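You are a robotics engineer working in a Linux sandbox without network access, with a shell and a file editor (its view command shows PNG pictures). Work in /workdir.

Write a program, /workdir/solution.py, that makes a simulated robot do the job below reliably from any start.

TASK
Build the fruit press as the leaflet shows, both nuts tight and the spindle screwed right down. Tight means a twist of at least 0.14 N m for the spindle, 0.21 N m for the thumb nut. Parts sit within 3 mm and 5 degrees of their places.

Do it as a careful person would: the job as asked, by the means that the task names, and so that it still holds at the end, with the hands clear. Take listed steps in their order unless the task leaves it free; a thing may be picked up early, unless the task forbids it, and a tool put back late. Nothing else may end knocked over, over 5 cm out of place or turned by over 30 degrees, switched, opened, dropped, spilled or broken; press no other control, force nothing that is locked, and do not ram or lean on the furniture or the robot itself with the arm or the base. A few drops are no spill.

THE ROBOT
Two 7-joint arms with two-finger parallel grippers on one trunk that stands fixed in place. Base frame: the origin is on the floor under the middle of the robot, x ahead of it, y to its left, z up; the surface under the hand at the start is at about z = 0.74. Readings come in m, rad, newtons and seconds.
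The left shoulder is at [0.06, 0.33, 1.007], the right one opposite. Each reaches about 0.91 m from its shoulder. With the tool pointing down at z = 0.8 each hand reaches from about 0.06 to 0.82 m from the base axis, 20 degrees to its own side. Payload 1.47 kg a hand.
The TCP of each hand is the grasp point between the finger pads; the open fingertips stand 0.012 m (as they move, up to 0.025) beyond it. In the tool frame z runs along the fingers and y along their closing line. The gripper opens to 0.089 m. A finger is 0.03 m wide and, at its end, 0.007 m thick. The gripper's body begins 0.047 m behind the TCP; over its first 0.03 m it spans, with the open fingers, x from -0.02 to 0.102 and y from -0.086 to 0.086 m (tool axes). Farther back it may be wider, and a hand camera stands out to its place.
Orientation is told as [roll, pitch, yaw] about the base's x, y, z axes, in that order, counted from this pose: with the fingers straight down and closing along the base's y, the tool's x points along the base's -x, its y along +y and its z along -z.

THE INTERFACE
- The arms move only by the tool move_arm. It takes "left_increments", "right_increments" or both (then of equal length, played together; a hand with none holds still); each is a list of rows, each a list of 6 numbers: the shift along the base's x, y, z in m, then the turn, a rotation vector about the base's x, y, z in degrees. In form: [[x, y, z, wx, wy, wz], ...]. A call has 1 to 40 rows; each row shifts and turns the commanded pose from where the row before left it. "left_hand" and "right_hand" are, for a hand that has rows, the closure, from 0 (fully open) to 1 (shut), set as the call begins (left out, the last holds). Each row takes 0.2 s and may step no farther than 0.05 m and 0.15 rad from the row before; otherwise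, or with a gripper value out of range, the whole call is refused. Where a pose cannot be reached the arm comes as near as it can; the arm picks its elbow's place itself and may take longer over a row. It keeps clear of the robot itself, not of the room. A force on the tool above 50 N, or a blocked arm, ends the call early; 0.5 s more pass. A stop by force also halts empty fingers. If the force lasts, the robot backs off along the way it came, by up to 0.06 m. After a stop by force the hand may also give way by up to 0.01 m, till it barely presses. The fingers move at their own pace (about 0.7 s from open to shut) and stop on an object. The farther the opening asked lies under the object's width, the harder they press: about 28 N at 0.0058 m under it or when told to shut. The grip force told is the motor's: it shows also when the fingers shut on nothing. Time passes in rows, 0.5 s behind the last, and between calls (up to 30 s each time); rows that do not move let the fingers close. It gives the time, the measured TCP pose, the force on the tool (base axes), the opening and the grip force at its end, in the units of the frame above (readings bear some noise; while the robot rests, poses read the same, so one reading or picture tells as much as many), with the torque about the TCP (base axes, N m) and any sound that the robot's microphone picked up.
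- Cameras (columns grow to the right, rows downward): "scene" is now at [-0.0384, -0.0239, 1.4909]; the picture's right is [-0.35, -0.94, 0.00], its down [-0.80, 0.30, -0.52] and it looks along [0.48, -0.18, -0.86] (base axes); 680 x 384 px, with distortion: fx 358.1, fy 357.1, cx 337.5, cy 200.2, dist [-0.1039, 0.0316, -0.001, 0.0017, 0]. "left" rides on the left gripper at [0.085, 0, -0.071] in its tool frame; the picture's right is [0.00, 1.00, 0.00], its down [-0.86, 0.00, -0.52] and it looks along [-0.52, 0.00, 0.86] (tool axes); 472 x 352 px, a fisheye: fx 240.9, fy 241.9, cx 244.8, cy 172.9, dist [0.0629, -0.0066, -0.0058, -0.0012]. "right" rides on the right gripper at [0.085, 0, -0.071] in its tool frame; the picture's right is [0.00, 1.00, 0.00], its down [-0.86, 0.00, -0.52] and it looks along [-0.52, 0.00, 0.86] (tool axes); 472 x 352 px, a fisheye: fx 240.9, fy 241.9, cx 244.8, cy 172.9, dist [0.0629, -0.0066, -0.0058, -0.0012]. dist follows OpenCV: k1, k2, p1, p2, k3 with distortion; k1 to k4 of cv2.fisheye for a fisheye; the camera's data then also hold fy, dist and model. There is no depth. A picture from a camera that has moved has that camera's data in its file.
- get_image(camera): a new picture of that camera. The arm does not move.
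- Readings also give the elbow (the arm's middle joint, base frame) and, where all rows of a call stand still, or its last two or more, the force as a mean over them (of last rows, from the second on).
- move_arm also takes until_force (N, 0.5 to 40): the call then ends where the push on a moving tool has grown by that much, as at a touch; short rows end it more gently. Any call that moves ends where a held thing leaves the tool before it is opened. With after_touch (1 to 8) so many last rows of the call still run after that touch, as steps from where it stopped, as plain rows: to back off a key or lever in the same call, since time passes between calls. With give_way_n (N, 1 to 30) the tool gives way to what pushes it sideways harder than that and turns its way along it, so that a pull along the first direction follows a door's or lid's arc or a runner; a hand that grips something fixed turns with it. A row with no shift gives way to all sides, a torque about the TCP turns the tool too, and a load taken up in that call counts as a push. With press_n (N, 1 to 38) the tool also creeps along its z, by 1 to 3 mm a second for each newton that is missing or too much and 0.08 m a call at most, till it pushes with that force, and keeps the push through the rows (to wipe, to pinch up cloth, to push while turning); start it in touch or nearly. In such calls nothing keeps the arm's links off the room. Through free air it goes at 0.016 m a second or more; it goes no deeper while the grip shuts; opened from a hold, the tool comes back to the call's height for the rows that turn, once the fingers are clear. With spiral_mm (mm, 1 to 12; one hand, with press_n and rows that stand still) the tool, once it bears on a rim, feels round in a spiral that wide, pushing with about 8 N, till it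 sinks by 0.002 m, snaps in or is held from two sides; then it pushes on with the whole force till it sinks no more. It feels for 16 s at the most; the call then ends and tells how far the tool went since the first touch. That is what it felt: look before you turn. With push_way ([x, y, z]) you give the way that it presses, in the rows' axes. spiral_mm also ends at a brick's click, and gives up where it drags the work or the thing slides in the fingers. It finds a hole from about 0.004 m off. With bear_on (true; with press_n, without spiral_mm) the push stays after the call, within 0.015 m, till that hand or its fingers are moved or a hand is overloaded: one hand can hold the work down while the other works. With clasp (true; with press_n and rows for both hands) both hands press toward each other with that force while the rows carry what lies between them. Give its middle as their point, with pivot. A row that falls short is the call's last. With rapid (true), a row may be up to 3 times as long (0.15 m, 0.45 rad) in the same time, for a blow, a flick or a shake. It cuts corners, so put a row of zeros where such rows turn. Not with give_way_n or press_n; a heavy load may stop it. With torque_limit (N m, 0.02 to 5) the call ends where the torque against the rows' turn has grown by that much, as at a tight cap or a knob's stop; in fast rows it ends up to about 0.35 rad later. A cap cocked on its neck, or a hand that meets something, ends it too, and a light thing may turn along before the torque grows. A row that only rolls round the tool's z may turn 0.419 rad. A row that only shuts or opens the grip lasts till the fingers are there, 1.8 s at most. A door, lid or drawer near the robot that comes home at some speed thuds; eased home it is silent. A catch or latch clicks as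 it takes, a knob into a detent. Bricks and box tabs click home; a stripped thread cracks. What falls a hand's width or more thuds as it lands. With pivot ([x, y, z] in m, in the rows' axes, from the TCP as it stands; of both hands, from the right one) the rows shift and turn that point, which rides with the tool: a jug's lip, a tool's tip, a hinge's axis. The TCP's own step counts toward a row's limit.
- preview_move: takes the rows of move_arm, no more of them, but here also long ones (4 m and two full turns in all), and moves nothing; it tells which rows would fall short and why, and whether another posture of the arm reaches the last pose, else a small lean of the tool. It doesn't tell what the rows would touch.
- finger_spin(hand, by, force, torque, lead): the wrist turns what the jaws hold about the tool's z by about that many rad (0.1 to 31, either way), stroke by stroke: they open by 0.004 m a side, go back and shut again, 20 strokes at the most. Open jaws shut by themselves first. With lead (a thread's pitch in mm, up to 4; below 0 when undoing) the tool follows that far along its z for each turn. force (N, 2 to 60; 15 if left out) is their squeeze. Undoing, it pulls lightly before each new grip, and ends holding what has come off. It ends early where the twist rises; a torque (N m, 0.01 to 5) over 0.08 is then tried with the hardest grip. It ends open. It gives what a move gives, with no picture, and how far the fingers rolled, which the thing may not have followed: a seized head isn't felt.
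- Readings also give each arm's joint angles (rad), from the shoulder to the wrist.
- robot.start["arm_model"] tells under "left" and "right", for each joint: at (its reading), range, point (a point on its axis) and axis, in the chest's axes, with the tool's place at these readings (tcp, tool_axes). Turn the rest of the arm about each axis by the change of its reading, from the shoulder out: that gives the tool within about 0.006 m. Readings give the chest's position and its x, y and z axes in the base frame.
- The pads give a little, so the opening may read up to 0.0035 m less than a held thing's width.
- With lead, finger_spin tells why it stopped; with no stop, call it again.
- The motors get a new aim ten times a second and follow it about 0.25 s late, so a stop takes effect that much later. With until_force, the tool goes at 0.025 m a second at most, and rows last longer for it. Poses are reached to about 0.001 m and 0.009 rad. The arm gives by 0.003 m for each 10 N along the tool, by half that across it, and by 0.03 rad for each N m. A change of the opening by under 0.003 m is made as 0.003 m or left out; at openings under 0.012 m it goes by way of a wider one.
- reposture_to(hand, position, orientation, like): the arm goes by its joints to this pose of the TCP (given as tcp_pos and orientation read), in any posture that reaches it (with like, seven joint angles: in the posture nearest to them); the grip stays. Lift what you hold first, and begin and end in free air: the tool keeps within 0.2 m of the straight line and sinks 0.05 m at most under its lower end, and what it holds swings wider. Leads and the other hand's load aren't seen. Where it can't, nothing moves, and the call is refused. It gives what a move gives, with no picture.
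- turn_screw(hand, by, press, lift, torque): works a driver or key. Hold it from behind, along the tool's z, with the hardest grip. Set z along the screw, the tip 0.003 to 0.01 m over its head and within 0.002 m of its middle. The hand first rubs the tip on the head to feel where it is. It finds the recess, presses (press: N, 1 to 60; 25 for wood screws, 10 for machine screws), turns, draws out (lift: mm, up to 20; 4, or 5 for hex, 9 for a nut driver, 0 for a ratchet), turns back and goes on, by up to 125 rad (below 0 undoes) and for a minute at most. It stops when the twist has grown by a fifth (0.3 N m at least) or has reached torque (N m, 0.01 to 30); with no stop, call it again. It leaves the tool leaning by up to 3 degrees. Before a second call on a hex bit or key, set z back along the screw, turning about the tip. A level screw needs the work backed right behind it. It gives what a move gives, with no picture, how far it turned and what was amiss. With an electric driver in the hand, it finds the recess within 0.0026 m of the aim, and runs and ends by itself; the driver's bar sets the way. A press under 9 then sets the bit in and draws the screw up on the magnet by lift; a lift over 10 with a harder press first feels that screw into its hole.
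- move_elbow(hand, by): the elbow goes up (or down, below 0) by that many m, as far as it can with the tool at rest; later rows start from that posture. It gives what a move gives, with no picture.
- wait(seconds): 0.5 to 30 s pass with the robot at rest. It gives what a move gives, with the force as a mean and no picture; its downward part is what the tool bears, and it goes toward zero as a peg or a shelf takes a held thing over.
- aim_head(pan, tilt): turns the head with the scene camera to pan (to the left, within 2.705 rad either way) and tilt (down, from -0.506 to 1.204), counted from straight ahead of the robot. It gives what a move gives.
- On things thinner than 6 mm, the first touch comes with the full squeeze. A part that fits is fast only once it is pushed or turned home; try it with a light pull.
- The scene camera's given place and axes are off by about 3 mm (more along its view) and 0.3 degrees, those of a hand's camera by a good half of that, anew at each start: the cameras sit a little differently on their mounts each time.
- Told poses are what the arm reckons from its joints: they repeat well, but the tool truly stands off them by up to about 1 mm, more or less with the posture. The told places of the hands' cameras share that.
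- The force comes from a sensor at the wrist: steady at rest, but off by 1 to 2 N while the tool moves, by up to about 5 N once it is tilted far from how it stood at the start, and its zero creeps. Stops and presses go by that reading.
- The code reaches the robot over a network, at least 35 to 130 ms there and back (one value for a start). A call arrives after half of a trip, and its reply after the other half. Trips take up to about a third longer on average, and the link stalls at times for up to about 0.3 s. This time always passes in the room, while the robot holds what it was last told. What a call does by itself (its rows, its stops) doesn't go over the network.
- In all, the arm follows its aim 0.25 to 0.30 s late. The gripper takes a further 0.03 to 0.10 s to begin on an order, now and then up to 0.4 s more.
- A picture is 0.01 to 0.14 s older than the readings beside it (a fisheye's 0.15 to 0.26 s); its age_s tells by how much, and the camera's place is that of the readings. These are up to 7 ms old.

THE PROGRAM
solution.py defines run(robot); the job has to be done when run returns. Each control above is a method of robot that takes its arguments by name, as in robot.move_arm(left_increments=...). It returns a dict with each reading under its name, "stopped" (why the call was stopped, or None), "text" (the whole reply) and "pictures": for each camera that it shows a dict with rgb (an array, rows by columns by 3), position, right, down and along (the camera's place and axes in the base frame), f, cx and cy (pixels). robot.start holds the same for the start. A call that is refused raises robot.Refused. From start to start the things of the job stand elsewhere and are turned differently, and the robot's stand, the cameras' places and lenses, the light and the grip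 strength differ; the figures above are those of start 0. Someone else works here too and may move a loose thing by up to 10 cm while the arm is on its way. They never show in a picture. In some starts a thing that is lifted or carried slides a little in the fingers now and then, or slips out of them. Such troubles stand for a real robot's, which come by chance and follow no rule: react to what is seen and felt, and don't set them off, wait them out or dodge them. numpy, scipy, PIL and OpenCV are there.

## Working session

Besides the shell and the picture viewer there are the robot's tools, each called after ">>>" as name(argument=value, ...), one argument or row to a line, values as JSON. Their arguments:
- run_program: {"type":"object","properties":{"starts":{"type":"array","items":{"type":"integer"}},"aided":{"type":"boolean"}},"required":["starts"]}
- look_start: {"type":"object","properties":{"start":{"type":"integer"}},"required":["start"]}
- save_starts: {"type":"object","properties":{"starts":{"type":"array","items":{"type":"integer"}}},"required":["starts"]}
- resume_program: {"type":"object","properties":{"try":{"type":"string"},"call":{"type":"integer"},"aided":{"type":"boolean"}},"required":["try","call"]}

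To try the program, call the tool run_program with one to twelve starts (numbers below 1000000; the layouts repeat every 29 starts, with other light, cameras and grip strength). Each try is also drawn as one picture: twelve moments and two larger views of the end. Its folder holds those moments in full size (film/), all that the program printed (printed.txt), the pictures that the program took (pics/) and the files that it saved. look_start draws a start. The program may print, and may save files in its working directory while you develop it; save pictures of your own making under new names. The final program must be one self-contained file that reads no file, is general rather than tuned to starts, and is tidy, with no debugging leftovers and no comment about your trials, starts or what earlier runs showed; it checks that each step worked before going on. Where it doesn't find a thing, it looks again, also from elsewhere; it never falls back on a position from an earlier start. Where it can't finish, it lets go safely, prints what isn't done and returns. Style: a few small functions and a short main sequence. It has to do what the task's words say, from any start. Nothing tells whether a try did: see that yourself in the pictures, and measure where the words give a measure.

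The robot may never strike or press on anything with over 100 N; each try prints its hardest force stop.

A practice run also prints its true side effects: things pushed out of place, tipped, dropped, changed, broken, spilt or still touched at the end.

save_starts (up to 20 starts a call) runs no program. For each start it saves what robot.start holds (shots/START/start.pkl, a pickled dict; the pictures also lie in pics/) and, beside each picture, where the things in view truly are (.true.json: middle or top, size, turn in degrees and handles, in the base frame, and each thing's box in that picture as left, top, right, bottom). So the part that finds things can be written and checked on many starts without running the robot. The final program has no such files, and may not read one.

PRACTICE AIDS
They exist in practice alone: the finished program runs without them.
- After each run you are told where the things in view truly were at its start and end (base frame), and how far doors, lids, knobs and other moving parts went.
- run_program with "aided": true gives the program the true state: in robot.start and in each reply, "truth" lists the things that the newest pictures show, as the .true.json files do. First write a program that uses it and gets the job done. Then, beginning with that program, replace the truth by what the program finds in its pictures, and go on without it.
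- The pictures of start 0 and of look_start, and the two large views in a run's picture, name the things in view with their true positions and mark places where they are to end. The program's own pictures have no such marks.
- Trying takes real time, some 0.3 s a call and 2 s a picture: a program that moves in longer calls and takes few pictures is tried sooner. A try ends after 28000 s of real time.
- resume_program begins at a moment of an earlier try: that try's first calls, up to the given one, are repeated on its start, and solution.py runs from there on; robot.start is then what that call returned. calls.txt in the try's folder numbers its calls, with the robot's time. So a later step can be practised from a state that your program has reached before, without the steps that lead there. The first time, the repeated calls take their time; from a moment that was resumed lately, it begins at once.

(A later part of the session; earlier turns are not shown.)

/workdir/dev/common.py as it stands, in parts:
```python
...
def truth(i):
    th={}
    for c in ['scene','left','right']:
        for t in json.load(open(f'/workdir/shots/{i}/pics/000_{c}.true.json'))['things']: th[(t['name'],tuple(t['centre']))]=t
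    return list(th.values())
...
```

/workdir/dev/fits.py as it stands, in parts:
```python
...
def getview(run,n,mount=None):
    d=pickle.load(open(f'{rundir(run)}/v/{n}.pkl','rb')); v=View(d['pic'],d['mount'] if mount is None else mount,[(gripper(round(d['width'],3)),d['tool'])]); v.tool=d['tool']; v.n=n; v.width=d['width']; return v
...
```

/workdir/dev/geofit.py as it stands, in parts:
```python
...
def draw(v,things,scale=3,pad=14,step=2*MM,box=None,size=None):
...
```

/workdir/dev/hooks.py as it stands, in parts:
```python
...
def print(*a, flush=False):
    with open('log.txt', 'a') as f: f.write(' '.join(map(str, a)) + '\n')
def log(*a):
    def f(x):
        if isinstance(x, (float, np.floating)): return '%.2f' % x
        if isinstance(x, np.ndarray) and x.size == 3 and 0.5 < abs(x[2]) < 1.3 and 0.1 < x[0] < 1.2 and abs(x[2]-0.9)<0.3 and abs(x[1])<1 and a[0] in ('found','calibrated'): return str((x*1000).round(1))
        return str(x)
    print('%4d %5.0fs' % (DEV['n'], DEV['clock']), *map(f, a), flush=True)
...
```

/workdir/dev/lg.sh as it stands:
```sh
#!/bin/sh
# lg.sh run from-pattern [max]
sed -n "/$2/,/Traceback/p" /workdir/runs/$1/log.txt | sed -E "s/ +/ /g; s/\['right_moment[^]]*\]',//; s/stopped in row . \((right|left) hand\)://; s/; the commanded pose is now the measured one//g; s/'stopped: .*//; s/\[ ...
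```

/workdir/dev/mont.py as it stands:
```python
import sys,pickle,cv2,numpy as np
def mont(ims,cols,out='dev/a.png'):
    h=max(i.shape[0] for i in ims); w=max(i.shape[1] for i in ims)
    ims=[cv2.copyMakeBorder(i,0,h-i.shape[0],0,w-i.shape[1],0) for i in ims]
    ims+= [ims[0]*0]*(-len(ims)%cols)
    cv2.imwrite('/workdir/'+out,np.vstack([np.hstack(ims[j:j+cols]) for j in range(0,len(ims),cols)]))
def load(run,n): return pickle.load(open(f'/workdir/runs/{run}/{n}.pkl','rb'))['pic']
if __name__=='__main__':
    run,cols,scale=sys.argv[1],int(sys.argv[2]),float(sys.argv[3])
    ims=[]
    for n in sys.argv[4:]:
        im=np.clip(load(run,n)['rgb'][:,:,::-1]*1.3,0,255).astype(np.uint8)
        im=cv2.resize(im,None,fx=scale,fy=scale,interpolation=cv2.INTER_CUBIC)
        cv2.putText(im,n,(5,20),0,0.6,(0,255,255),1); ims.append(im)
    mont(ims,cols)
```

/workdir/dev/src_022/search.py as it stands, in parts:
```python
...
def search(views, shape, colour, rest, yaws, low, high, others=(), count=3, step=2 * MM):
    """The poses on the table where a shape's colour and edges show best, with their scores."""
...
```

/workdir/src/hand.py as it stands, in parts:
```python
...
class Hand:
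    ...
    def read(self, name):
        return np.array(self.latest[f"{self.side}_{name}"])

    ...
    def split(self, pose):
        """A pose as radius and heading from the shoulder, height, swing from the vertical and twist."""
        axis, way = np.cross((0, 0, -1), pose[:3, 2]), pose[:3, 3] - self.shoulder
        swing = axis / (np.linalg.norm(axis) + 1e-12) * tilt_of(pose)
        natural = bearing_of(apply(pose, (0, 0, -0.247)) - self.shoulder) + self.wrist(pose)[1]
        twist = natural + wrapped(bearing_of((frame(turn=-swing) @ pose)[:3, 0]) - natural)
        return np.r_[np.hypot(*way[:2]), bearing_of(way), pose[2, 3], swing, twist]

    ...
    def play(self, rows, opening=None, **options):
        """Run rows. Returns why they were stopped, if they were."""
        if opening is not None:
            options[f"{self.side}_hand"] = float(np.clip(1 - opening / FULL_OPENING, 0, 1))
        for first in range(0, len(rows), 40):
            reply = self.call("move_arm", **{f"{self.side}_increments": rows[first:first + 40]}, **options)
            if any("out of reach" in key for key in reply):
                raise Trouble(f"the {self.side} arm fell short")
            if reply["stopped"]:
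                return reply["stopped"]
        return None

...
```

```bash
cd /workdir; python dev/sm.py 024_start10 024_start12 024_start15 024_start20 | cut -c1-170 | head -90
```

```text
== 024_start10 20 plans; last:  712 1439s sits spindle 0.78 [0.65 0.23 2.05] [0.2 -1.1 -16.38]
  ok: pla blo sta sta sta sta sta sta sta sta staL staL staL staL hoo hoo cro nut nut spi
== 024_start12 23 plans; last:  792 1649s sits spindle 0.79 [-0.08 -0.33 0.28] [0.85 -0.28 -2.54]
  ok: pla blo sta sta sta sta sta sta sta sta sta sta sta sta
     389 620s PLAN black hoop base [0. 0. 50.] r x82 z2 lean10 c0.3 tw18/-19 st0.61
     391 623s hover black hoop 0.66 [-0.17 1.54 0.] [0. 0. 0.65]
    black hoop: the grip has failed
     407 646s lies at black hoop 0.11 [0.44 0.85 0.11] [-0.31 0.41 1.8]
     409 651s found black hoop 1.05+0.66 [266.82 143.73 750.] t0 0.39+0.29 [282.97 145.63 750.] t0
     415 660s found black hoop 1.09+0.64 [266.51 143.42 750.] t0 0.41+0.29 [282.49 142.42 750.] t0
  ok: hooL hoo cro nut nut
     626 1268s PLAN spindle table [486.39 -421.95 746.44] r x33 z58 lean0 c6.0 tw-48/47 st0.30
     630 1283s hover spindle 0.71 [0.2 0.18 -1.18] [-0.8 -0.47 0.04]
    spindle:  the held thing left the tool
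     642 1303s lies at spindle 0.26 [20.14 9.02 -0.96] [1.64 1.6 -0.65]
     644 1308s found spindle 0.70+0.76 [396.46 -370.07 750.02] t86 0.65+0.73 [396.42 -370.03 749.8] t87
     650 1321s found spindle 0.71+0.71 [396.29 -369.83 750.47] t88 0.72+0.69 [396.32 -369.85 750.3] t88
     650 1321s PLAN spindle table [525.6 -438.85 746.44] r x33 z58 lean0 c5.0 tw-53/9 st0.28
     654 1342s hover spindle 0.66 [0.04 0.28 1.79] [-1.96 0.13 -0.29]
     664 1355s in hand spindle 0.62 foot [-0.06 -0.27 -1.15] [-0.79 0.08 -0.72]
    spindle:  the held thing left the tool
     671 1368s lies at spindle 0.04 [1.08 3.22 0.9] [-0.07 -0.04 0.31]
     673 1373s found spindle 0.72+0.72 [537.52 -470.72 750.14] t83 0.73+0.55 [540.72 -469.4 749.99] t81
     681 1389s found spindle 0.73+0.73 [537.68 -470.95 751.07] t90 0.70+0.70 [537.81 -470.89 750.47] t89
  ok: spi
== 024_start15 21 plans; last:  720 1452s sits spindle 0.73 [-0.46 0.13 1.21] [-0.74 -0.32 9.76]
  ok: pla blo sta sta sta sta sta sta sta sta sta sta sta sta
     387 589s PLAN black hoop base [0. 0. 50.] r x82 z2 lean10 c0.3 tw118/-12 st0.54
     389 594s hover black hoop 0.65 [-0.54 -0.48 0.] [0. 0. -0.24]
    black hoop:  the force on the tool passed its limit at 60 N (the readings are from after the stop)
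     402 622s found black hoop 1.04+0.60 [598.08 -682.07 750.] t0 0.35+0.29 [595.18 -697.38 750.] t0
     408 631s found black hoop 1.09+0.62 [598.17 -682.18 750.] t0 0.37+0.26 [596.63 -698.02 750.] t0
     408 631s PLAN black hoop base [0. 0. 50.] r x82 z1 lean15 c0.7 tw-134/-12 st0.45
     410 638s hover black hoop 0.69 [-0.61 0.41 -0.] [0. 0. 0.33]
     421 655s in hand black hoop 0.69 foot [-1.44 -1.11 -0.89] [0.28 -0.52 0.57]
     424 659s anchor 0.69 [-0.02 0.06 0.26] [0. 0. 0.]
     429 665s touch [0.16 0.6 93.92] [-0.2 0. 0.3] 14.00
     435 670s in hand black hoop 0.69 foot [-0.49 -0.64 -0.28] [-0.47 0.04 0.07]
     438 674s anchor 0.72 [0.12 0.1 0.37] [0. 0. 0.02]
     444 687s touch [0.74 -0.07 -0.44] [-2. -0.5 5.6] 14.00
     447 690s sits black hoop 0.70 [1.44 0.46 -0.32] [0.08 -0.82 -0.51]
     449 693s found red hoop 1.20+0.73 [528.05 -443.72 750.] t0 0.40+0.17 [530.51 -459.99 750.] t0
  ok: hoo cro nut nut spi
== 024_start20 20 plans; last:  678 1443s sits spindle 0.78 [-0.32 0.37 0.4] [1.27 0.07 -13.87]
  ok: pla blo sta sta sta sta sta sta sta sta sta sta sta sta hoo hoo cro nut nut spi
```

```bash
cd /workdir; python dev/sm.py 024_start17 024_start14 024_start16 | cut -c1-170 | head -130; ls runs/024_start17
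```

```text
== 024_start17 2 plans; last: 
     30 78s PLAN plate base [0. 0. 34.] r x0 z17 lean0 c0.0 tw7/-1 st0.50
     32 86s hover plate 0.75 [1.2 -0.33 0.] [0. 0. 0.]
     42 100s in hand plate 0.65 foot [-2.24 -1.27 -1.14] [-0.07 1.2 0.08]
     45 104s anchor 0.75 [0.44 0.34 0.6] [0. 0. 0.03]
     50 111s touch [0.21 0.07 11.58] [0.3 -0.2 -0.2] 23.10
     56 115s in hand plate 0.65 foot [0.1 -0.12 -0.36] [0.31 -0.17 0.07]
     59 119s anchor 0.72 [0.74 -0.32 -0.24] [0. 0. -0.08]
     65 128s touch [0.86 0.39 -0.73] [0. -0.6 3.7] 23.10
     68 130s sits plate 0.76 [0.69 0.48 -1.41] [-0.21 0.7 0.2]
     70 134s found block 1.43+0.95 [692.12 -648.01 805.] t0 0.53+0.36 [614.64 -760.97 760.34] t90
     70 134s PLAN block base [0. 0. 48.] r x3 z100 lean-15 c0.1 tw-4/-1 st0.57
     72 137s hover block 0.74 [-0.21 -0.24 0.] [0. 0. 0.]
    block:  the held thing left the tool
     85 157s lies at block 0.07 [-0.44 0.9 -0.07] [1.29 -0.12 0.01]
     87 161s found block 0.84+0.86 [635.67 -570.55 758.47] t95 0.66+0.35 [648.57 -589.18 761.8] t91
     93 172s found block 0.82+0.75 [636.44 -572.16 762.48] t91 0.65+0.42 [645.4 -584.27 763.75] t92
    TB run > run > mount > install
    <run_path>.Trouble: there is no way to grip the block
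== 024_start14 30 plans; last: 
  ok: pla blo sta>t
     111 191s PLAN stave base [55. 0. 34.] r x0 z87 lean-15 c2.1 tw-61/-15 st0.62
     113 196s hover stave 0.72 [2.03 -0.53 0.] [0. 0. 0.38]
    stave: the grip has failed
     126 215s lies at stave 0.43 [-0.02 -0.22 -1.33] [-0.37 0.1 1.49]
     132 227s lies at stave 0.73 [2.14 0.42 -1.3] [-0.12 -0.21 0.04]
     132 227s PLAN stave base [55. 0. 34.] r x0 z87 lean-15 c2.1 tw-61/-15 st0.62
     134 233s hover stave 0.69 [-0.12 0.42 -0.] [0. -0. 0.34]
    stave: the grip has failed
     144 250s lies at stave 0.43 [0.08 -0.36 -0.2] [-0.18 0.12 0.97]
     150 262s lies at stave 0.74 [0.05 -0.36 -0.37] [-0.06 0.03 0.08]
     150 262s PLAN stave base [55. 0. 34.] r x0 z87 lean-15 c2.1 tw-61/-15 st0.62
     152 268s hover stave 0.75 [-0.32 -0.67 0.] [0. -0. 0.11]
    stave: the grip has failed
     165 287s lies at stave 0.44 [-0.32 -0.77 -2.57] [-0.49 0.44 1.43]
     171 300s lies at stave 0.71 [-0.16 0.14 0.37] [0.01 -0.04 0.17]
  ok: sta
     195 334s PLAN stave base [47.63 27.5 34.] l x-5 z98 lean-15 c4.0 tw-75/-23 st0.61
     211 360s calibrated left 0.74 [-0.71 -0.66 4.58] [-0.17 0.1 0.11] [614.8 -171.7 739.9] [0. 0. 0.11]
     213 366s hover rack 0.67 [0.16 -0.41 0.] [0. 0. -0.19]
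     225 381s in hand stave 0.87 foot [-0.56 0.68 -0.23] [0.79 -0.13 -0.01]
     233 390s in hand stave 0.90 foot [-0.32 0.27 -0.07] [0.11 0.02 0.37]
     241 399s in hand stave 0.89 foot [-0.05 -0.08 0.26] [-0.05 0.15 0.32]
     249 409s in hand stave 0.88 foot [-0.21 0.15 -0.88] [-0.1 -0.02 -0.08]
     257 418s in hand stave 0.91 foot [0.57 -0.45 -0.23] [-0.14 -0.18 -0.06]
     265 428s in hand stave 0.89 foot [-0.31 0.1 0.26] [0.04 0.02 -0.16]
    stave: the stave does not go in
     282 468s lies at stave 0.42 [0.76 -0.09 6.74] [0.59 0.65 -0.62]
     284 473s found stave 0.85+0.73 [743.66 -205.45 795.] t0 0.59+0.32 [729.64 -195.83 795.] t0
     290 484s found stave 0.80+0.62 [743.21 -205.94 795.] t0 0.43+0.36 [679.88 -130.05 795.] t0
  ok: sta
     317 524s PLAN stave base [0. 55. 34.] r x0 z87 lean-15 c2.1 tw-26/73 st0.60
     319 529s hover rack 0.53 [-0.31 -0.02 0.] [0. 0. 0.52]
    stave: the grip has failed
     329 542s found rack 0.79+0.57 [710.92 131.41 748.5] t0 0.64+0.44 [715.44 97.81 748.5] t0
     329 542s PLAN stave base [0. 55. 34.] r x0 z87 lean-15 c2.1 tw-25/73 st0.60
     331 547s hover rack 0.66 [-0.46 0.29 0.] [0. 0. -0.05]
    stave: the grip has failed
     341 560s found rack 0.79+0.57 [711. 131.49 748.5] t0 0.64+0.44 [715.53 97.88 748.5] t0
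     341 560s PLAN stave base [0. 55. 34.] r x-0 z87 lean15 c2.1 tw155/-107 st0.60
     343 568s hover rack 0.55 [-1.11 0.73 0.] [0. 0. 0.06]
    stave: the grip has failed
     350 580s found rack 0.81+0.57 [710.75 131.57 748.5] t0 0.65+0.44 [715.26 97.98 748.5] t0
  ok: staL
     377 623s PLAN stave base [-0. -55. 34.] r x0 z87 lean-15 c2.1 tw-26/-103 st0.60
     383 637s hover rack 0.59 [-0.04 -0.28 0.] [0. 0. 0.33]
    stave: the grip has failed
     390 647s found rack 0.83+0.58 [710.66 131.48 748.5] t0 0.66+0.47 [715.14 97.94 748.5] t0
     390 647s PLAN stave base [-0. -55. 34.] r x-0 z87 lean15 c2.1 tw155/77 st0.60
     392 655s hover rack 0.55 [-1.35 0.43 0.] [0. 0. -0.01]
    stave: the grip has failed
     400 667s found rack 0.83+0.57 [710.85 131.7 748.5] t0 0.66+0.45 [706.34 165.2 748.5] t0
     400 667s PLAN stave base [-0. -55. 34.] r x0 z87 lean-15 c2.1 tw-25/-103 st0.60
     402 673s hover rack 0.58 [-0.95 -0.4 0.] [0. 0. -0.05]
    stave: the grip has failed
     409 682s found rack 0.84+0.58 [711.03 131.55 748.5] t0 0.67+0.46 [715.57 98.02 748.5] t0
     409 682s PLAN stave base [-0. -55. 34.] r x-0 z87 lean15 c2.1 tw155/77 st0.60
     411 690s hover rack 0.55 [-1.39 0.05 0.] [0. 0. -0.07]
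    stave: the grip has failed
     419 703s found rack 0.83+0.57 [710.74 131.5 748.5] t0 0.66+0.45 [715.2 97.93 748.5] t0
     419 703s PLAN stave base [-0. -55. 34.] r x0 z87 lean-15 c2.1 tw-25/-103 st0.60
     421 708s hover rack 0.67 [0.01 -0.32 0.] [0. 0. -0.04]
    stave: the grip has failed
     431 720s found rack 0.82+0.57 [710.94 131.77 748.5] t0 0.66+0.46 [706.41 165.34 748.5] t0
  ok: staL staL
     483 806s PLAN stave base [47.63 -27.5 34.] r x-5 z92 lean-15 c1.6 tw71/52 st0.63
     489 818s hover rack 0.41 [-1.21 1.82 0.] [0. 0. -0.19]
    stave: the rack is not where it was
     491 823s found rack 0.89+0.57 [710.9 131.65 748.5] t0 0.67+0.43 [706.44 165.12 748.5] t0
     491 823s PLAN stave base [47.63 -27.5 34.] r x-3 z98 lean15 c2.5 tw-109/47 st0.64
     493 830s hover rack 0.53 [-1.3 -0.89 0.] [0. 0. -0.1]
    stave: the grip has failed
     503 844s found rack 0.91+0.56 [710.64 131.72 748.5] t0 0.66+0.43 [706.23 165.13 748.5] t0
     503 844s PLAN stave base [47.63 -27.5 34.] r x3 z98 lean-15 c2.5 tw70/-133 st0.64
     505 850s hover rack 0.57 [-1.1 0.19 0.] [0. 0. -0.34]
    stave: the grip has failed
     515 863s found rack 0.90+0.57 [710.65 131.82 748.5] t0 0.66+0.43 [706.24 165.13 748.5] t0
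     515 863s PLAN stave base [47.63 -27.5 34.] r x-5 z98 lean-15 c4.0 tw71/52 st0.63
     517 870s hover rack 0.55 [-1.05 0.31 0.] [0. 0. -0.4]
    stave: the grip has failed
     525 881s found rack 0.90+0.57 [710.53 131.54 748.5] t0 0.66+0.44 [715.06 98. 748.5] t0
     525 881s PLAN stave base [47.63 -27.5 34.] r x5 z98 lean15 c4.0 tw-109/-128 st0.63
     527 888s hover rack 0.54 [-1.04 0.45 0.] [0. 0. -0.05]
    stave: the grip has failed
     534 900s found rack 0.91+0.58 [710.61 131.9 748.5] t0 0.67+0.44 [706.18 165.27 748.5] t0
     534 900s PLAN stave base [47.63 -27.5 34.] r x-1 z98 lean-15 c3.0 tw71/52 st0.64
     536 906s hover rack 0.58 [-0.85 -0.02 0.] [0. 0. -0.17]
    stave: the grip has failed
     543 916s found rack 0.89+0.57 [710.55 131.43 748.5] t0 0.66+0.42 [715.08 98.05 748.5] t0
     543 916s PLAN stave base [47.63 -27.5 34.] r x-3 z98 lean15 c2.5 tw-109/47 st0.64
     545 923s hover rack 0.57 [-1.21 -0.24 0.] [0. 0. -0.06]
    stave: the grip has failed
     555 938s found rack 0.91+0.56 [710.87 131.75 748.5] t0 0.67+0.43 [706.43 165.11 748.5] t0
     555 938s PLAN stave base [47.63 -27.5 34.] r x5 z92 lean15 c1.6 tw-109/-128 st0.63
     557 945s hover rack 0.52 [-0.54 1.61 0.] [0. 0. 0.16]
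    stave: the grip has failed
     565 957s found rack 0.88+0.56 [710.64 131.64 748.5] t0 0.67+0.43 [706.13 165.18 748.5] t0
     565 957s PLAN stave base [47.63 -27.5 34.] r x3 z98 lean-15 c2.5 tw71/-133 st0.64
     567 963s hover rack 0.57 [-1.2 0.43 0.] [0. 0. -0.34]
    stave: the grip has failed
     577 977s found rack 0.90+0.56 [710.62 131.77 748.5] t0 0.67+0.44 [706.18 165.19 748.5] t0
     577 977s PLAN stave base [47.63 -27.5 34.] r x-5 z98 lean-15 c4.0 tw71/52 st0.63
     579 983s hover rack 0.61 [-0.72 0.12 0.] [0. 0. -0.1]
    stave: the grip has failed
    TB run > run > mount_staves > install
    <run_path>.Trouble: the stave could not be put in its place
== 024_start16 19 plans; last: 
  ok: pla blo sta sta sta sta sta sta sta sta sta sta sta sta hoo hoo cro nut
     515 922s PLAN thumb nut base [0. 100. 208.] r x0 z4 lean0 c0.0 tw3/-7 st0.27
     517 924s hover thumb nut 0.84 [0.9 -1.21 0.] [0. 0. 0.]
calls.txt
film
film.png
fits.pkl
log.txt
pics
printed.txt
solution.py
state_plate.pkl
state_survey.pkl
trace.txt
v
```

```bash
cd /workdir; f(){ sed -n "$2,$3p" runs/$1/trace.txt | sed -E 's/_increments//; s/ q\[[^]]*\]//; s/ M\[[^]]*\]//' | cut -c1-${4:-230}; }; echo "== 14 grip fail"; f 024_start14 112 118; grep -E "^ *(11[3-9]|31[9]|32[0-9]) .*gripped" runs/024_start14/log.txt; f 024_start14 318 324;  echo "== 14 left"; f 024_start14 225 230; echo "== 15"; f 024_start15 389 398; echo "== 12"; f 024_start12 391 398; grep gripped runs/024_start12/log.txt | sed -n 15p
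```

```text
== 14 grip fail
112 196.1 move_arm {'right': 19, 'rapid': True, 'right_hand': 0.5945945945945946} -> [0.7531, -0.1697, 0.908] O[0.002, 0.26, 2.358] F[-0.6, -0.1, 0.2] w0.0359  [("right joints allow a turn about the tool's z of", [2.094, -4.363])]
113 196.1 get_image {'camera': 'right'} -> None ONone FNone MNone wNone qNone  [('taken', '')]
114 197.4 move_arm {'right': 2, 'rapid': False} -> [0.7603, -0.1757, 0.882] O[0.0, 0.262, 2.36] F[-0.3, -0.4, 0.4] w0.0359  [("right joints allow a turn about the tool's z of", [2.094, -4.363])]
115 198.4 move_arm {'right': 2, 'rapid': False} -> [0.7608, -0.1744, 0.8823] O[-0.002, 0.262, 2.368] F[-0.5, -0.2, 0.4] w0.0359  [("right joints allow a turn about the tool's z of", [2.094, -4.363])]
116 199.4 move_arm {'right': 2, 'rapid': False} -> [0.7596, -0.1748, 0.8822] O[-0.001, 0.262, 2.358] F[-0.5, -0.3, 0.4] w0.0359  [("right joints allow a turn about the tool's z of", [2.094, -4.363])]
117 200.4 move_arm {'right': 2, 'rapid': False} -> [0.7599, -0.1757, 0.8822] O[-0.001, 0.262, 2.358] F[-0.5, -0.2, 0.5] w0.0359  [("right joints allow a turn about the tool's z of", [2.094, -4.363])]
118 201.8 move_arm {'right': 6, 'until_force': 4} -> [0.7619, -0.1769, 0.8744] O[0.0, 0.262, 2.368] F[-0.8, 0.1, 0.2] w0.0359 stopped in row 4 (right hand): the force on the tool changed by as much as was asked; the commanded pose
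 118   202s gripped 19.95 0.00 [-0.8  0.1  0.2]
 325   536s gripped 0.72 0.00 [-0.9 -0.4 -0.1]
318 528.7 move_arm {'right': 15, 'rapid': True, 'right_hand': 0.5945945945945946} -> [0.6674, 0.0407, 0.9146] O[0.0, 0.266, -3.018] F[-1.0, -0.2, -0.1] w0.0359  [("right joints allow a turn about the tool's z of", [2.793, -3.84])]
319 528.7 get_image {'camera': 'right'} -> None ONone FNone MNone wNone qNone  [('taken', '')]
320 530.1 move_arm {'right': 2, 'rapid': False} -> [0.6747, 0.0413, 0.8881] O[0.002, 0.262, -3.007] F[-0.9, -0.3, -0.1] w0.0359  [("right joints allow a turn about the tool's z of", [2.793, -3.84])]
321 531.1 move_arm {'right': 2, 'rapid': False} -> [0.6756, 0.0405, 0.8883] O[0.002, 0.262, -3.007] F[-0.6, -0.4, -0.1] w0.0359  [("right joints allow a turn about the tool's z of", [2.793, -3.84])]
322 532.1 move_arm {'right': 2, 'rapid': False} -> [0.6745, 0.0412, 0.8872] O[0.002, 0.262, -3.007] F[-0.7, -0.1, 0.0] w0.0359  [("right joints allow a turn about the tool's z of", [2.793, -3.84])]
323 533.1 move_arm {'right': 2, 'rapid': False} -> [0.6757, 0.0408, 0.8882] O[0.002, 0.262, -3.007] F[-1.2, 0.0, -0.1] w0.0359  [("right joints allow a turn about the tool's z of", [2.793, -3.84])]
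324 535.0 move_arm {'right': 6, 'until_force': 4} -> [0.6824, 0.0421, 0.8617] O[-0.007, 0.265, -3.009] F[-1.0, -0.3, 0.0] w0.0359  [("right joints allow a turn about the tool's z of", [2.793, -3.84])]
== 14 left
225 380.6 get_image {'camera': 'left'} -> None ONone FNone MNone wNone qNone  [('taken', '')]
226 383.3 move_arm {'left': 8, 'rapid': False} -> [0.6513, -0.1287, 0.9405] O[0.016, 0.258, 2.103] F[0.4, -0.3, -1.2] w0.012  [("left joints allow a turn about the tool's z of", [2.793, -3.665])]
227 384.8 move_arm {'left': 4, 'until_force': 4} -> [0.6541, -0.1321, 0.9254] O[0.016, 0.258, 2.103] F[0.2, -0.4, -1.2] w0.012  [("left joints allow a turn about the tool's z of", [2.793, -3.665])]
228 387.6 move_arm {'left': 11, 'rapid': False} -> [0.6013, -0.0939, 1.0956] O[0.016, 0.258, 2.103] F[0.2, -0.4, -1.1] w0.012  [("left joints allow a turn about the tool's z of", [2.793, -3.491])]
229 387.6 get_image {'camera': 'left'} -> None ONone FNone MNone wNone qNone  [('taken', '')]
230 388.7 move_arm {'left': 2, 'rapid': False} -> [0.5949, -0.0593, 1.0964] O[0.014, 0.26, 2.103] F[0.6, -0.5, -1.5] w0.012  [("left joints allow a turn about the tool's z of", [2.793, -3.665])]
== 15
389 593.9 get_image {'camera': 'right'} -> None ONone FNone MNone wNone qNone  [('taken', '')]
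390 595.0 move_arm {'right': 2, 'rapid': False} -> [0.3813, 0.2216, 0.7967] O[-0.001, -0.173, 0.005] F[-0.4, 0.4, 0.0] w0.028  [("right joints allow a turn about the tool's z of", [5.585, -1.571])]
391 596.8 move_arm {'right': 6, 'until_force': 4} -> [0.3868, 0.2221, 0.7684] O[-0.001, -0.173, 0.005] F[-0.5, 0.5, 0.1] w0.028  [("right joints allow a turn about the tool's z of", [5.585, -1.571])]
392 597.9 move_arm {'right': 1, 'right_hand': 1.0} -> [0.3867, 0.2218, 0.7681] O[0.005, -0.175, 0.003] F[-0.6, 0.7, 0.0] w0.014  [("right joints allow a turn about the tool's z of", [5.585, -1.571])]
393 601.3 move_arm {'right': 13, 'rapid': False} -> [0.3857, 0.2208, 0.9977] O[-0.004, -0.168, 0.012] F[-0.3, 0.5, -1.7] w0.014  [("right joints allow a turn about the tool's z of", [5.236, -1.222])]
394 607.7 move_arm {'right': 29, 'rapid': False} -> [0.5652, -0.2246, 1.0181] O[0.011, -0.131, -3.136] F[27.3, -1.5, 19.0] w0.0172  [("right joints allow a turn about the tool's z of", [2.967, -3.316])]
395 607.7 get_image {'camera': 'right'} -> None ONone FNone MNone wNone qNone  [('taken', '')]
396 608.8 move_arm {'right': 2, 'rapid': False} -> [0.5524, -0.2142, 1.0345] O[0.023, -0.082, -3.126] F[-0.4, 1.6, 0.9] w0.014 stopped in row 2 (right hand): the force on the tool passed its limit at 60 N (the readings are from af
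397 612.5 move_arm {'right': 15, 'rapid': False} -> [0.5414, -0.672, 0.9936] O[-0.009, -0.187, 3.14] F[-0.2, 0.0, -1.2] w0.014  [("right joints allow a turn about the tool's z of", [4.014, -2.618]), ('stops so far', '1, the hardes
398 616.3 move_arm {'right': 40, 'until_force': 6} -> [0.5419, -0.6727, 0.9266] O[-0.005, -0.176, 3.14] F[0.2, -0.2, -0.2] w0.014 stopped in row 16 (right hand): the force on the tool changed by as much as was asked; the commanded
== 12
391 622.9 get_image {'camera': 'right'} -> None ONone FNone MNone wNone qNone  [('taken', '')]
392 624.1 move_arm {'right': 2, 'rapid': False} -> [0.3238, 0.2633, 0.7957] O[-0.002, -0.172, -1.661] F[0.1, -0.7, 0.5] w0.0275  [("right joints allow a turn about the tool's z of", [3.316, -3.142])]
393 625.2 move_arm {'right': 2, 'rapid': False} -> [0.324, 0.2635, 0.7962] O[0.0, -0.172, -1.661] F[0.1, -0.7, 0.6] w0.0275  [("right joints allow a turn about the tool's z of", [3.316, -3.142])]
394 626.3 move_arm {'right': 2, 'rapid': False} -> [0.3251, 0.263, 0.7963] O[0.0, -0.172, -1.661] F[0.1, -0.7, 0.3] w0.0275  [("right joints allow a turn about the tool's z of", [3.316, -3.142])]
395 627.3 move_arm {'right': 2, 'rapid': False} -> [0.3241, 0.2632, 0.7964] O[-0.003, -0.181, -1.662] F[0.6, -0.8, 0.3] w0.0275  [("right joints allow a turn about the tool's z of", [3.316, -3.142])]
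396 629.2 move_arm {'right': 6, 'until_force': 4} -> [0.3247, 0.2579, 0.7689] O[0.009, -0.174, -1.663] F[0.1, -1.0, 0.7] w0.0275  [("right joints allow a turn about the tool's z of", [3.491, -3.142])]
397 630.5 move_arm {'right': 1, 'right_hand': 1.0} -> [0.3246, 0.2579, 0.769] O[0.009, -0.174, -1.663] F[0.2, -1.0, 0.6] w0.0  [("right joints allow a turn about the tool's z of", [3.491, -3.142])]
398 631.5 move_arm {'right': 1, 'right_hand': 0.6846846846846847} -> [0.3246, 0.2579, 0.769] O[0.009, -0.174, -1.663] F[0.1, -1.0, 0.4] w0.0281  [("right joints allow a turn about the tool's z of", [3.491, -3.142])]
 397   630s gripped 0.85 0.00 [ 0.2 -1.   0.6]
```

```bash
cd /workdir; grep -E "found (spindle|holder|thumb|cross|rack|base)|PLAN spindle" runs/024_start16/log.txt | cut -c1-140; tail -3 runs/024_start16/log.txt; python - <<'E'
import glob,json,numpy as np
rows={}
for d in sorted(glob.glob('/workdir/shots/*')):
    fs=glob.glob(d+'/pics/*.true.json')
    T={}
    for f in fs:
        j=json.load(open(f))
        for t in (j if isinstance(j,list) else j.get('things',j)):
            T[t['name']]=t
    rows[int(d.split('/')[-1])]=T
print(len(rows)); print(list(rows[0].keys())); print(rows[0][list(rows[0])[0]])
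E
```

```text
  16    24s found base 0.70+0.59 [ 449.72 -270.8   847.  ] t0 0.33+0.31 [ 451.8  -292.42  847.  ] t0
  28    42s found rack 0.59+0.58 [555.94 -54.63 748.5 ] t0 0.43+0.48 [566.18 -87.24 748.5 ] t0
  28    42s found crossbar 1.09+0.72 [ 317.33 -314.64  748.  ] t0 0.81+0.48 [ 324.69 -331.84  748.  ] t0
  28    42s found holder 1.24+0.73 [ 400.57 -501.56  755.  ] t0 0.48+0.46 [ 402.15 -513.71  755.  ] t0
  28    42s found thumb nut 1.28+0.82 [ 289.55 -694.7   749.  ] t0 1.31+0.79 [ 289.01 -586.1   749.  ] t0
  28    42s found thumb nut 1.31+0.79 [ 289.01 -586.1   749.  ] t0 0.42+0.51 [ 629.05 -949.42  749.  ] t0
  28    42s found spindle 0.66+0.63 [ 450.67 -512.53  748.6 ] t86 0.63+0.62 [ 450.62 -512.34  748.41] t87
  87   156s found rack 0.78+0.59 [555.67 -53.84 748.5 ] t0 0.65+0.48 [545.51 -21.55 748.5 ] t0
 435   659s found crossbar 1.14+0.81 [ 317.93 -315.52  748.  ] t0 0.89+0.51 [ 325.43 -333.5   748.  ] t0
 461   700s found thumb nut 1.39+0.95 [ 290.56 -696.49  749.  ] t0 0.27+0.42 [ 207.79 -812.24  749.  ] t0
 515   922s found thumb nut 1.39+0.93 [ 289.03 -586.73  749.  ] t0 0.33+0.39 [ 199.39 -456.05  749.  ] t0
 587  1158s found spindle 0.62+0.74 [ 449.72 -513.28  749.32] t89 0.63+0.54 [ 445.25 -514.19  749.52] t87
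 593  1170s found spindle 0.66+0.71 [ 450.08 -513.16  748.06] t87 0.65+0.71 [ 450.08 -513.31  748.79] t90
    raise Trouble(f"there is no way to grip the {things[0].name}")
<run_path>.Trouble: there is no way to grip the spindle

29
['stave', 'black hoop', 'red top hoop', 'pressing plate', 'pressing block']
{'name': 'stave', 'centre': [0.483, 0.153, 0.801], 'size': [0.022, 0.012, 0.11], 'yaw': -78.0, 'tilt': 0, 'foot_top_z': [0.746, 0.856], 'box': [199, 156, 216, 187]}
```

```bash
cd /workdir; cat > dev/slip.py <<'E'
import sys,re,glob
for pat in sys.argv[1:]:
  for d in sorted(glob.glob('/workdir/runs/'+pat)):
    try: L=open(d+'/log.txt').read().split('\n'); T=open(d+'/trace.txt').read().split('\n')
    except FileNotFoundError: continue
    ev=[]; plans=[]
    for l in L:
        l=re.sub(r' +',' ',l).replace('[ ','[')
        m=re.match(r' ?(\d+) \d+s PLAN ([a-z ]+) (base|table|rack) .*\] (\w) x(-?\d+) z(-?\d+)',l)
        if m: plans.append((int(m[1]),m[2].split()[-1][:3]+m[6]))
        m=re.match(r' ?(\d+) \d+s in hand [a-z ]+ (\d\.\d\d) foot \[([^\]]*)\] \[([^\]]*)\]',l)
        if m:
            f=[float(x) for x in m[3].split()]; r=[float(x) for x in m[4].split()]
            if abs(f[2])>2.5 or max(map(abs,r))>3 or float(m[2])<0.42: ev.append((int(m[1]),'slide z%.0f r%.0f m%s'%(f[2],max(map(abs,r)),m[2])))
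    last=None
    for t in T:
        if "_hand': 1.0" in t: last=t
        if 'left the tool' in t:
            n=int(t.split()[0]); z=lambda s: [float(x) for x in re.search(r'-> \[([^\]]*)\]',s)[1].split(',')]
            a,b=z(last),z(t)
            ev.append((n,'OUT +%d calls dz%.0f dxy%.0f'%(n-int(last.split()[0]),(b[2]-a[2])*1000,1000*((b[0]-a[0])**2+(b[1]-a[1])**2)**.5)))
    print(d.split('/')[-1],len(plans),'; '.join('%d#%d %s %s'%(n,sum(p[0]<n for p in plans),[p for p in plans if p[0]<n][-1][1],e) for n,e in sorted(ev)))
E
python dev/slip.py '023*' '024*' '022*'
```

```text
023_start1 22 496#17 cro3 OUT +2 calls dz229 dxy64; 690#22 spi11 slide z-1 r10 m0.55; 700#22 spi11 OUT +17 calls dz190 dxy254
023_start2 23 131#4 sta99 slide z-4 r1 m0.74; 208#7 sta99 slide z-3 r1 m0.79; 232#8 sta99 slide z-3 r1 m0.74; 283#10 sta99 slide z-3 r1 m0.74; 350#12 sta99 slide z-3 r1 m0.81; 497#17 cro3 slide z-1 r1 m0.36; 503#17 cro3 slide z-0 r1 m0.37; 520#17 cro3 slide z0 r0 m0.41; 534#17 cro3 slide z-0 r4 m0.45; 548#17 cro3 slide z0 r2 m0.26
023_start5 22 
023_start6 4 103#3 sta99 OUT +1 calls dz107 dxy1
024_start10 20 42#1 pla17 slide z-3 r1 m0.74; 200#7 sta99 slide z-3 r1 m0.77; 251#9 sta99 slide z-4 r0 m0.75; 624#20 spi8 slide z-2 r4 m0.58
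024_start11 9 38#1 pla17 OUT +1 calls dz85 dxy0; 78#3 blo100 OUT +1 calls dz151 dxy1; 642#9 blo100 slide z3 r1 m0.68
024_start12 23 102#3 sta99 slide z-3 r0 m0.85; 197#7 sta99 slide z-3 r1 m0.86; 250#9 sta99 slide z-3 r1 m0.76; 349#13 sta99 slide z-6 r0 m0.83; 636#21 spi58 OUT +1 calls dz113 dxy2; 665#22 spi58 OUT +8 calls dz66 dxy126
024_start13 8 116#3 sta99 slide z-4 r0 m0.84; 143#4 sta98 slide z-4 r0 m0.83
024_start14 30 45#1 pla17 slide z-3 r2 m0.61; 305#9 sta99 slide z-3 r1 m0.82
024_start15 21 198#7 sta99 slide z-3 r1 m0.87; 322#12 sta99 slide z-3 r1 m0.84
024_start16 19 44#1 pla17 slide z-3 r1 m0.69; 125#4 sta99 slide z-3 r1 m0.87; 197#7 sta99 slide z-3 r1 m0.78; 248#9 sta99 slide z-3 r1 m0.66; 317#12 sta99 slide z-3 r1 m0.82
024_start17 2 79#2 blo100 OUT +1 calls dz106 dxy1
024_start18 12 36#1 pla17 OUT +1 calls dz96 dxy1; 121#4 sta99 slide z-5 r2 m0.78; 222#7 sta87 slide z-4 r1 m0.82; 339#12 sta99 OUT +1 calls dz163 dxy46
024_start19 11 221#7 sta99 slide z-3 r0 m0.83; 334#11 sta99 OUT +2 calls dz224 dxy141
024_start20 20 44#1 pla17 slide z-3 r2 m0.76; 191#7 sta99 slide z-3 r0 m0.79; 242#9 sta99 slide z-3 r1 m0.74; 335#13 sta99 slide z-3 r1 m0.86; 360#14 sta99 slide z-3 r1 m0.76
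024_start9 16 97#3 sta99 OUT +1 calls dz69 dxy2; 284#9 sta99 OUT +1 calls dz69 dxy1; 303#10 sta99 OUT +1 calls dz191 dxy12; 349#12 sta99 slide z3 r7 m0.46; 357#12 sta99 slide z1 r1 m0.23; 363#12 sta99 slide z1 r2 m0.22; 369#12 sta99 slide z1 r1 m0.23; 375#12 sta99 slide z1 r2 m0.26; 381#12 sta99 slide z0 r1 m0.26
022_start1 7 
022_start3 6 
022_start4 6 
022_start5 7 281#7 spi11 slide z-2 r3 m0.69
022_start7 6 239#6 spi11 slide z-2 r3 m0.75
022_start8 6 245#6 spi11 slide z-1 r8 m0.74
```

```bash
cd /workdir; python - <<'E'
import glob,json,numpy as np,collections
A=collections.defaultdict(list)
for d in sorted(glob.glob('/workdir/shots/*'),key=lambda d:int(d.split('/')[-1])):
    T={}
    for f in glob.glob(d+'/pics/*.true.json'):
        j=json.load(open(f))
        for t in (j if isinstance(j,list) else j.get('things',j)):
            T[(t['name'],tuple(t.get('centre',t.get('top',()))))]=t
    for k,t in T.items(): A[t['name']].append((int(d.split('/')[-1]),t))
for n,v in A.items():
    c=np.array([t.get('centre',t.get('top')) for _,t in v])
    print(n,len(v),c.min(0),c.max(0),v[0][1].get('size'))
E
```

```text
stave 348 [ 0.42  -0.145  0.801] [0.771 0.242 0.801] [0.022, 0.012, 0.11]
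black hoop 29 [ 0.285 -0.01   0.749] [0.52  0.224 0.749] [0.168, 0.134, 0.018]
red top hoop 29 [ 0.451 -0.539  0.75 ] [ 0.723 -0.295  0.75 ] [0.168, 0.134, 0.021]
pressing plate 29 [ 0.243 -0.799  0.761] [ 0.86  -0.454  0.761] [0.087, 0.087, 0.042]
pressing block 29 [ 0.213 -0.694  0.806] [ 0.709 -0.19   0.806] [0.046, 0.046, 0.132]
```

```bash
cd /workdir; ls runs/024_start18 runs/024_start18/film | head -40; ls runs/024_start18/pics | tail -5; cat dev/common.py; sh dev/lg.sh 024_start18 "^ *33[0-9] " 24 170
```

```text
runs/024_start18:
calls.txt
film
film.png
fits.pkl
log.txt
pics
printed.txt
solution.py
state_block.pkl
state_plate.pkl
state_survey.pkl
trace.txt
v

runs/024_start18/film:
00_0s.png
01_22s.png
02_79s.png
03_110s.png
04_145s.png
05_182s.png
06_217s.png
07_271s.png
08_341s.png
09_421s.png
10_521s.png
11_614s.png
404_right.png
406_right.json
406_right.png
408_right.json
408_right.png
import sys,pickle,json,glob,time
sys.path.insert(0,'/workdir/dev')
from mont import mont,load
import os
for f in ['geometry','parts','vision','search','hand','plan','look','steps']:
    if os.path.exists(f'/workdir/src/{f}.py'): exec(compile(open(f'/workdir/src/{f}.py').read(),f'/workdir/src/{f}.py','exec'))
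np.set_printoptions(precision=4,suppress=True,linewidth=170)
def start(i): return pickle.load(open(f'/workdir/shots/{i}/start.pkl','rb'))
def truth(i):
    th={}
    for c in ['scene','left','right']:
        for t in json.load(open(f'/workdir/shots/{i}/pics/000_{c}.true.json'))['things']: th[(t['name'],tuple(t['centre']))]=t
    return list(th.values())
def yaw(T): return np.degrees(np.arctan2(T[1,0],T[0,0]))
def draw(v,things,others=(),pad=14,step=2*MM,box=None,size=None,scale=3,name='',full=False,gain=1.3):
    pts=[v.project(apply(pose,v.outline(shape,pose,[*others,*[t for t in things if t[1] is not pose]],step)[0])) for shape,pose in things]
    pts=np.vstack(pts) if pts else np.zeros((0,2))
    h,w=v.image.shape[:2]
    if len(pts)==0 or full: lo,hi=np.array([0,0]),np.array([w,h])
    else: lo=np.maximum(pts.min(0)-pad,0).astype(int); hi=np.minimum(pts.max(0)+pad,(w,h)).astype(int)
    if box is not None: lo,hi=np.array(box[:2]),np.array(box[2:])
    if size: scale=size/max(hi-lo)
    im=np.clip(v.lens['rgb'][lo[1]:hi[1],lo[0]:hi[0],::-1]*float(gain),0,255).astype(np.uint8)
    im=cv2.resize(im,None,fx=scale,fy=scale,interpolation=cv2.INTER_CUBIC)
    for p in (pts-lo+.5)*scale-.5: cv2.circle(im,tuple(np.round(p*16).astype(int)),10 if scale>1.5 else 4,(0,255,0),-1,cv2.LINE_AA,4)
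    cv2.putText(im,name,(3,14),0,0.5,(0,255,255),1)
    return im
def survey_views(s):
    d=glob.glob(f'/workdir/runs/*_start{s}/survey.pkl')[0]
    return [View(pic,np.eye(4),[(gripper(FULL_OPENING),tool)]) for pic,tool,j in pickle.load(open(d,'rb'))]
 330 533s touch [0.31 0.47 -0.66] [-1.7 -0.6 5.6] 12.00
 333 536s sits stave 0.82 [0.02 -0.65 0.03] [-0.37 0.05 0.7]
 333 536s PLAN stave base [-47.63 27.5 34.] r x-4 z99 lean0 c1.7 tw48/36 st0.63
 335 542s hover rack 0.68 [-0.72 -0.43 0.] [0. 0. -0.22]
 338 547s gripped 0.80 12.00 [-0.2 0.2 0.2]
stave:  the held thing left the tool
 345 560s lies at stave 0.28 [-0.19 -1.72 -1.72] [-0.73 0.47 3.55]
 347 565s found stave 0.38+0.43 [694.66 78.89 751.19] t90 0.35+0.31 [386.96 26.91 795.] t0
 353 576s found stave 0.30+0.55 [517.69 -66.97 741.09] t98 0.49+0.30 [616.07 49.85 795.] t0
 365 596s found stave 0.53+0.54 [669.62 -860.83 795.] t0 0.53+0.52 [598.09 -861.2 795.] t0
 367 611s found stave 0.59+0.64 [458.26 -1072.59 795.] t0 0.67+0.55 [474.66 -1055.81 751.08] t91
Traceback (most recent call last):
<run_path>.Trouble: stopped in row 4 (right hand): the force on the tool passed its limit at 61 N (the readings are from after the stop); the commande
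```

```bash
cd /workdir; cat > dev/raw.py <<'E'
"""raw.py cols size run:n[:box] ..."""
import sys; sys.path.insert(0,'/workdir/dev')
from fits import *
ims=[]
for a in sys.argv[3:]:
    r,n,*box=a.split(':'); ims.append(draw(getview(r,int(n)),[],size=int(sys.argv[2]),name=a,box=list(map(int,box[0].split(','))) if box else None))
mont(ims,int(sys.argv[1]))
E
ls runs/024_start18/v | sort -n | awk -F. '$1>338 && $1<356' | tr '\n' ' '; ls runs/024_start19/v | sort -n | awk -F. '$1>333 && $1<356' | tr '\n' ' '; ls runs/024_start9/v | sort -n | awk -F. '$1>302 && $1<326' | tr '\n' ' '; python dev/raw.py 3 472 024_start18:341 024_start18:347 024_start18:351 024_start19:336 024_start19:340 024_start19:342
```

```text
341.pkl 343.pkl 345.pkl 347.pkl 349.pkl 351.pkl 353.pkl 355.pkl 340.pkl 342.pkl 344.pkl 346.pkl 348.pkl 350.pkl 352.pkl 354.pkl 305.pkl 307.pkl 309.pkl 311.pkl 320.pkl 322.pkl 324.pkl Traceback (most recent call last):
  File "/workdir/dev/raw.py", line 6, in <module>
    r,n,*box=a.split(':'); ims.append(draw(getview(r,int(n)),[],size=int(sys.argv[2]),name=a,box=list(map(int,box[0].split(','))) if box else None))
                                           ~~~~~~~^^^^^^^^^^
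  File "/workdir/dev/fits.py", line 6, in getview
    d=pickle.load(open(f'{rundir(run)}/v/{n}.pkl','rb')); v=View(d['pic'],d['mount'] if mount is None else mount,[(gripper(round(d['width'],3)),d['tool'])]); v.tool=d['tool']; v.n=n; v.width=d['width']; return v
                  ~~~~^^^^^^^^^^^^^^^^^^^^^^^^^^^^^^^^^
FileNotFoundError: [Errno 2] No such file or directory: '/workdir/runs/024_start19/v/336.pkl'
```

```bash
cd /workdir; python dev/raw.py 3 472 024_start18:341 024_start18:347 024_start18:351 024_start19:340 024_start19:342 024_start19:346
```

```text
(no output)
```

View /workdir/dev/a.png

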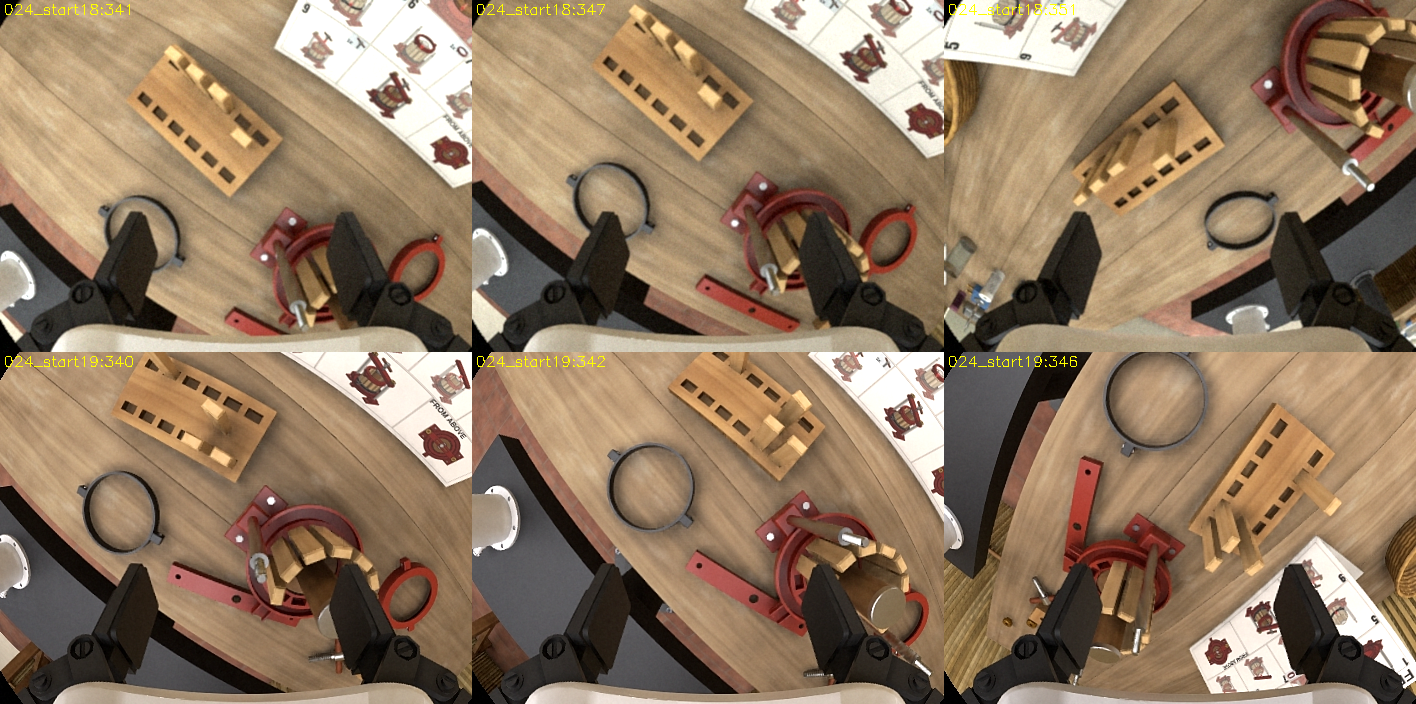

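```bash
cd /workdir; python - <<'E'
import sys; sys.path.insert(0,'dev')
from common import *
st=[t for t in truth(14) if t['name']=='stave']
print(np.mean([t['centre'] for t in st],0), st[0]['yaw'])
E
grep -E "found rack" runs/024_start14/log.txt | head -3 | cut -c1-130; sed -n '/^ *7[0-9] /,/^ *112 /p' runs/024_start14/log.txt | cut -c1-130 | head -20;  python dev/raw.py 3 472 024_start14:113 024_start14:213 024_start14:319 024_start14:329 024_start15:395 024_start16:587
```

```text
[0.7102 0.1335 0.801 ] -83.0
  28    44s found rack 0.44+0.59 [708.88 132.61 748.5 ] t0 0.36+0.48 [712.87  98.9  748.5 ] t0
  86   154s found rack 0.79+0.60 [710.78 131.47 748.5 ] t0 0.65+0.48 [706.28 165.03 748.5 ] t0
 329   542s found rack 0.79+0.57 [710.92 131.41 748.5 ] t0 0.64+0.44 [715.44  97.81 748.5 ] t0
  74   138s in hand block 0.84 foot [-1.49 -1.53 -0.43] [ 0.07 -0.05  0.16] TRUE [0.79 1.93 2.04] tilt 0/0.3
  77   141s anchor 0.73 [ 0.41 -0.14  0.43] [0.   0.   0.01]
  80   146s mouth [-0.31 -0.65 -8.24] [-0.27 -0.02  0.15] [-0.5 -0.2 -1.1]
  81   148s touch [ 0.19 -0.45 -0.14] [-1.2 -0.9  3.6] 45.20
  84   151s sits block 0.76 [ 0.95 -1.24 -0.06] [-0.06 -0.23 -0.05]
  84   151s SAVED block
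  86   154s found rack 0.79+0.60 [710.78 131.47 748.5 ] t0 0.65+0.48 [706.28 165.03 748.5 ] t0
  86   154s PLAN stave table [ 765.46 -181.74  740.  ] r x-3 z80 lean-35 c5.6 tw77/45 st0.62
  88   162s hover rack 0.62 [-0.94  0.43  0.  ] [ 0.    0.   -0.25]
  94   169s gripped 0.75 12.00 [-0.5  0.   0.4]
 101   178s in hand stave 0.83 foot [-0.81 -0.13 -1.16] [0.54 0.43 0.22] TRUE [1.49 1.17 1.78] tilt 0/0.7
 108   189s mouth [ 0.34  0.48 -1.45] [ 0.29 -0.25  0.16] [-0.8  0.   0.8]
 108   189s touch [ 0.34  0.48 -1.45] [-0.8  0.   0.8] 12.00
 111   191s sits stave 0.62 [ 1.41  1.96 -2.35] [ 0.54 -0.19 -0.31]
 111   191s PLAN stave base [55.  0. 34.] r x0 z87 lean-15 c2.1 tw-61/-15 st0.62
 113   196s hover stave 0.72 [ 2.03 -0.53  0.  ] [0.   0.   0.38]
 118   202s gripped 19.95 0.00 [-0.8  0.1  0.2]
stave: the grip has failed
 126   215s lies at stave 0.43 [-0.02 -0.22 -1.33] [-0.37  0.1   1.49]
 132   227s lies at stave 0.73 [ 2.14  0.42 -1.3 ] [-0.12 -0.21  0.04]
```

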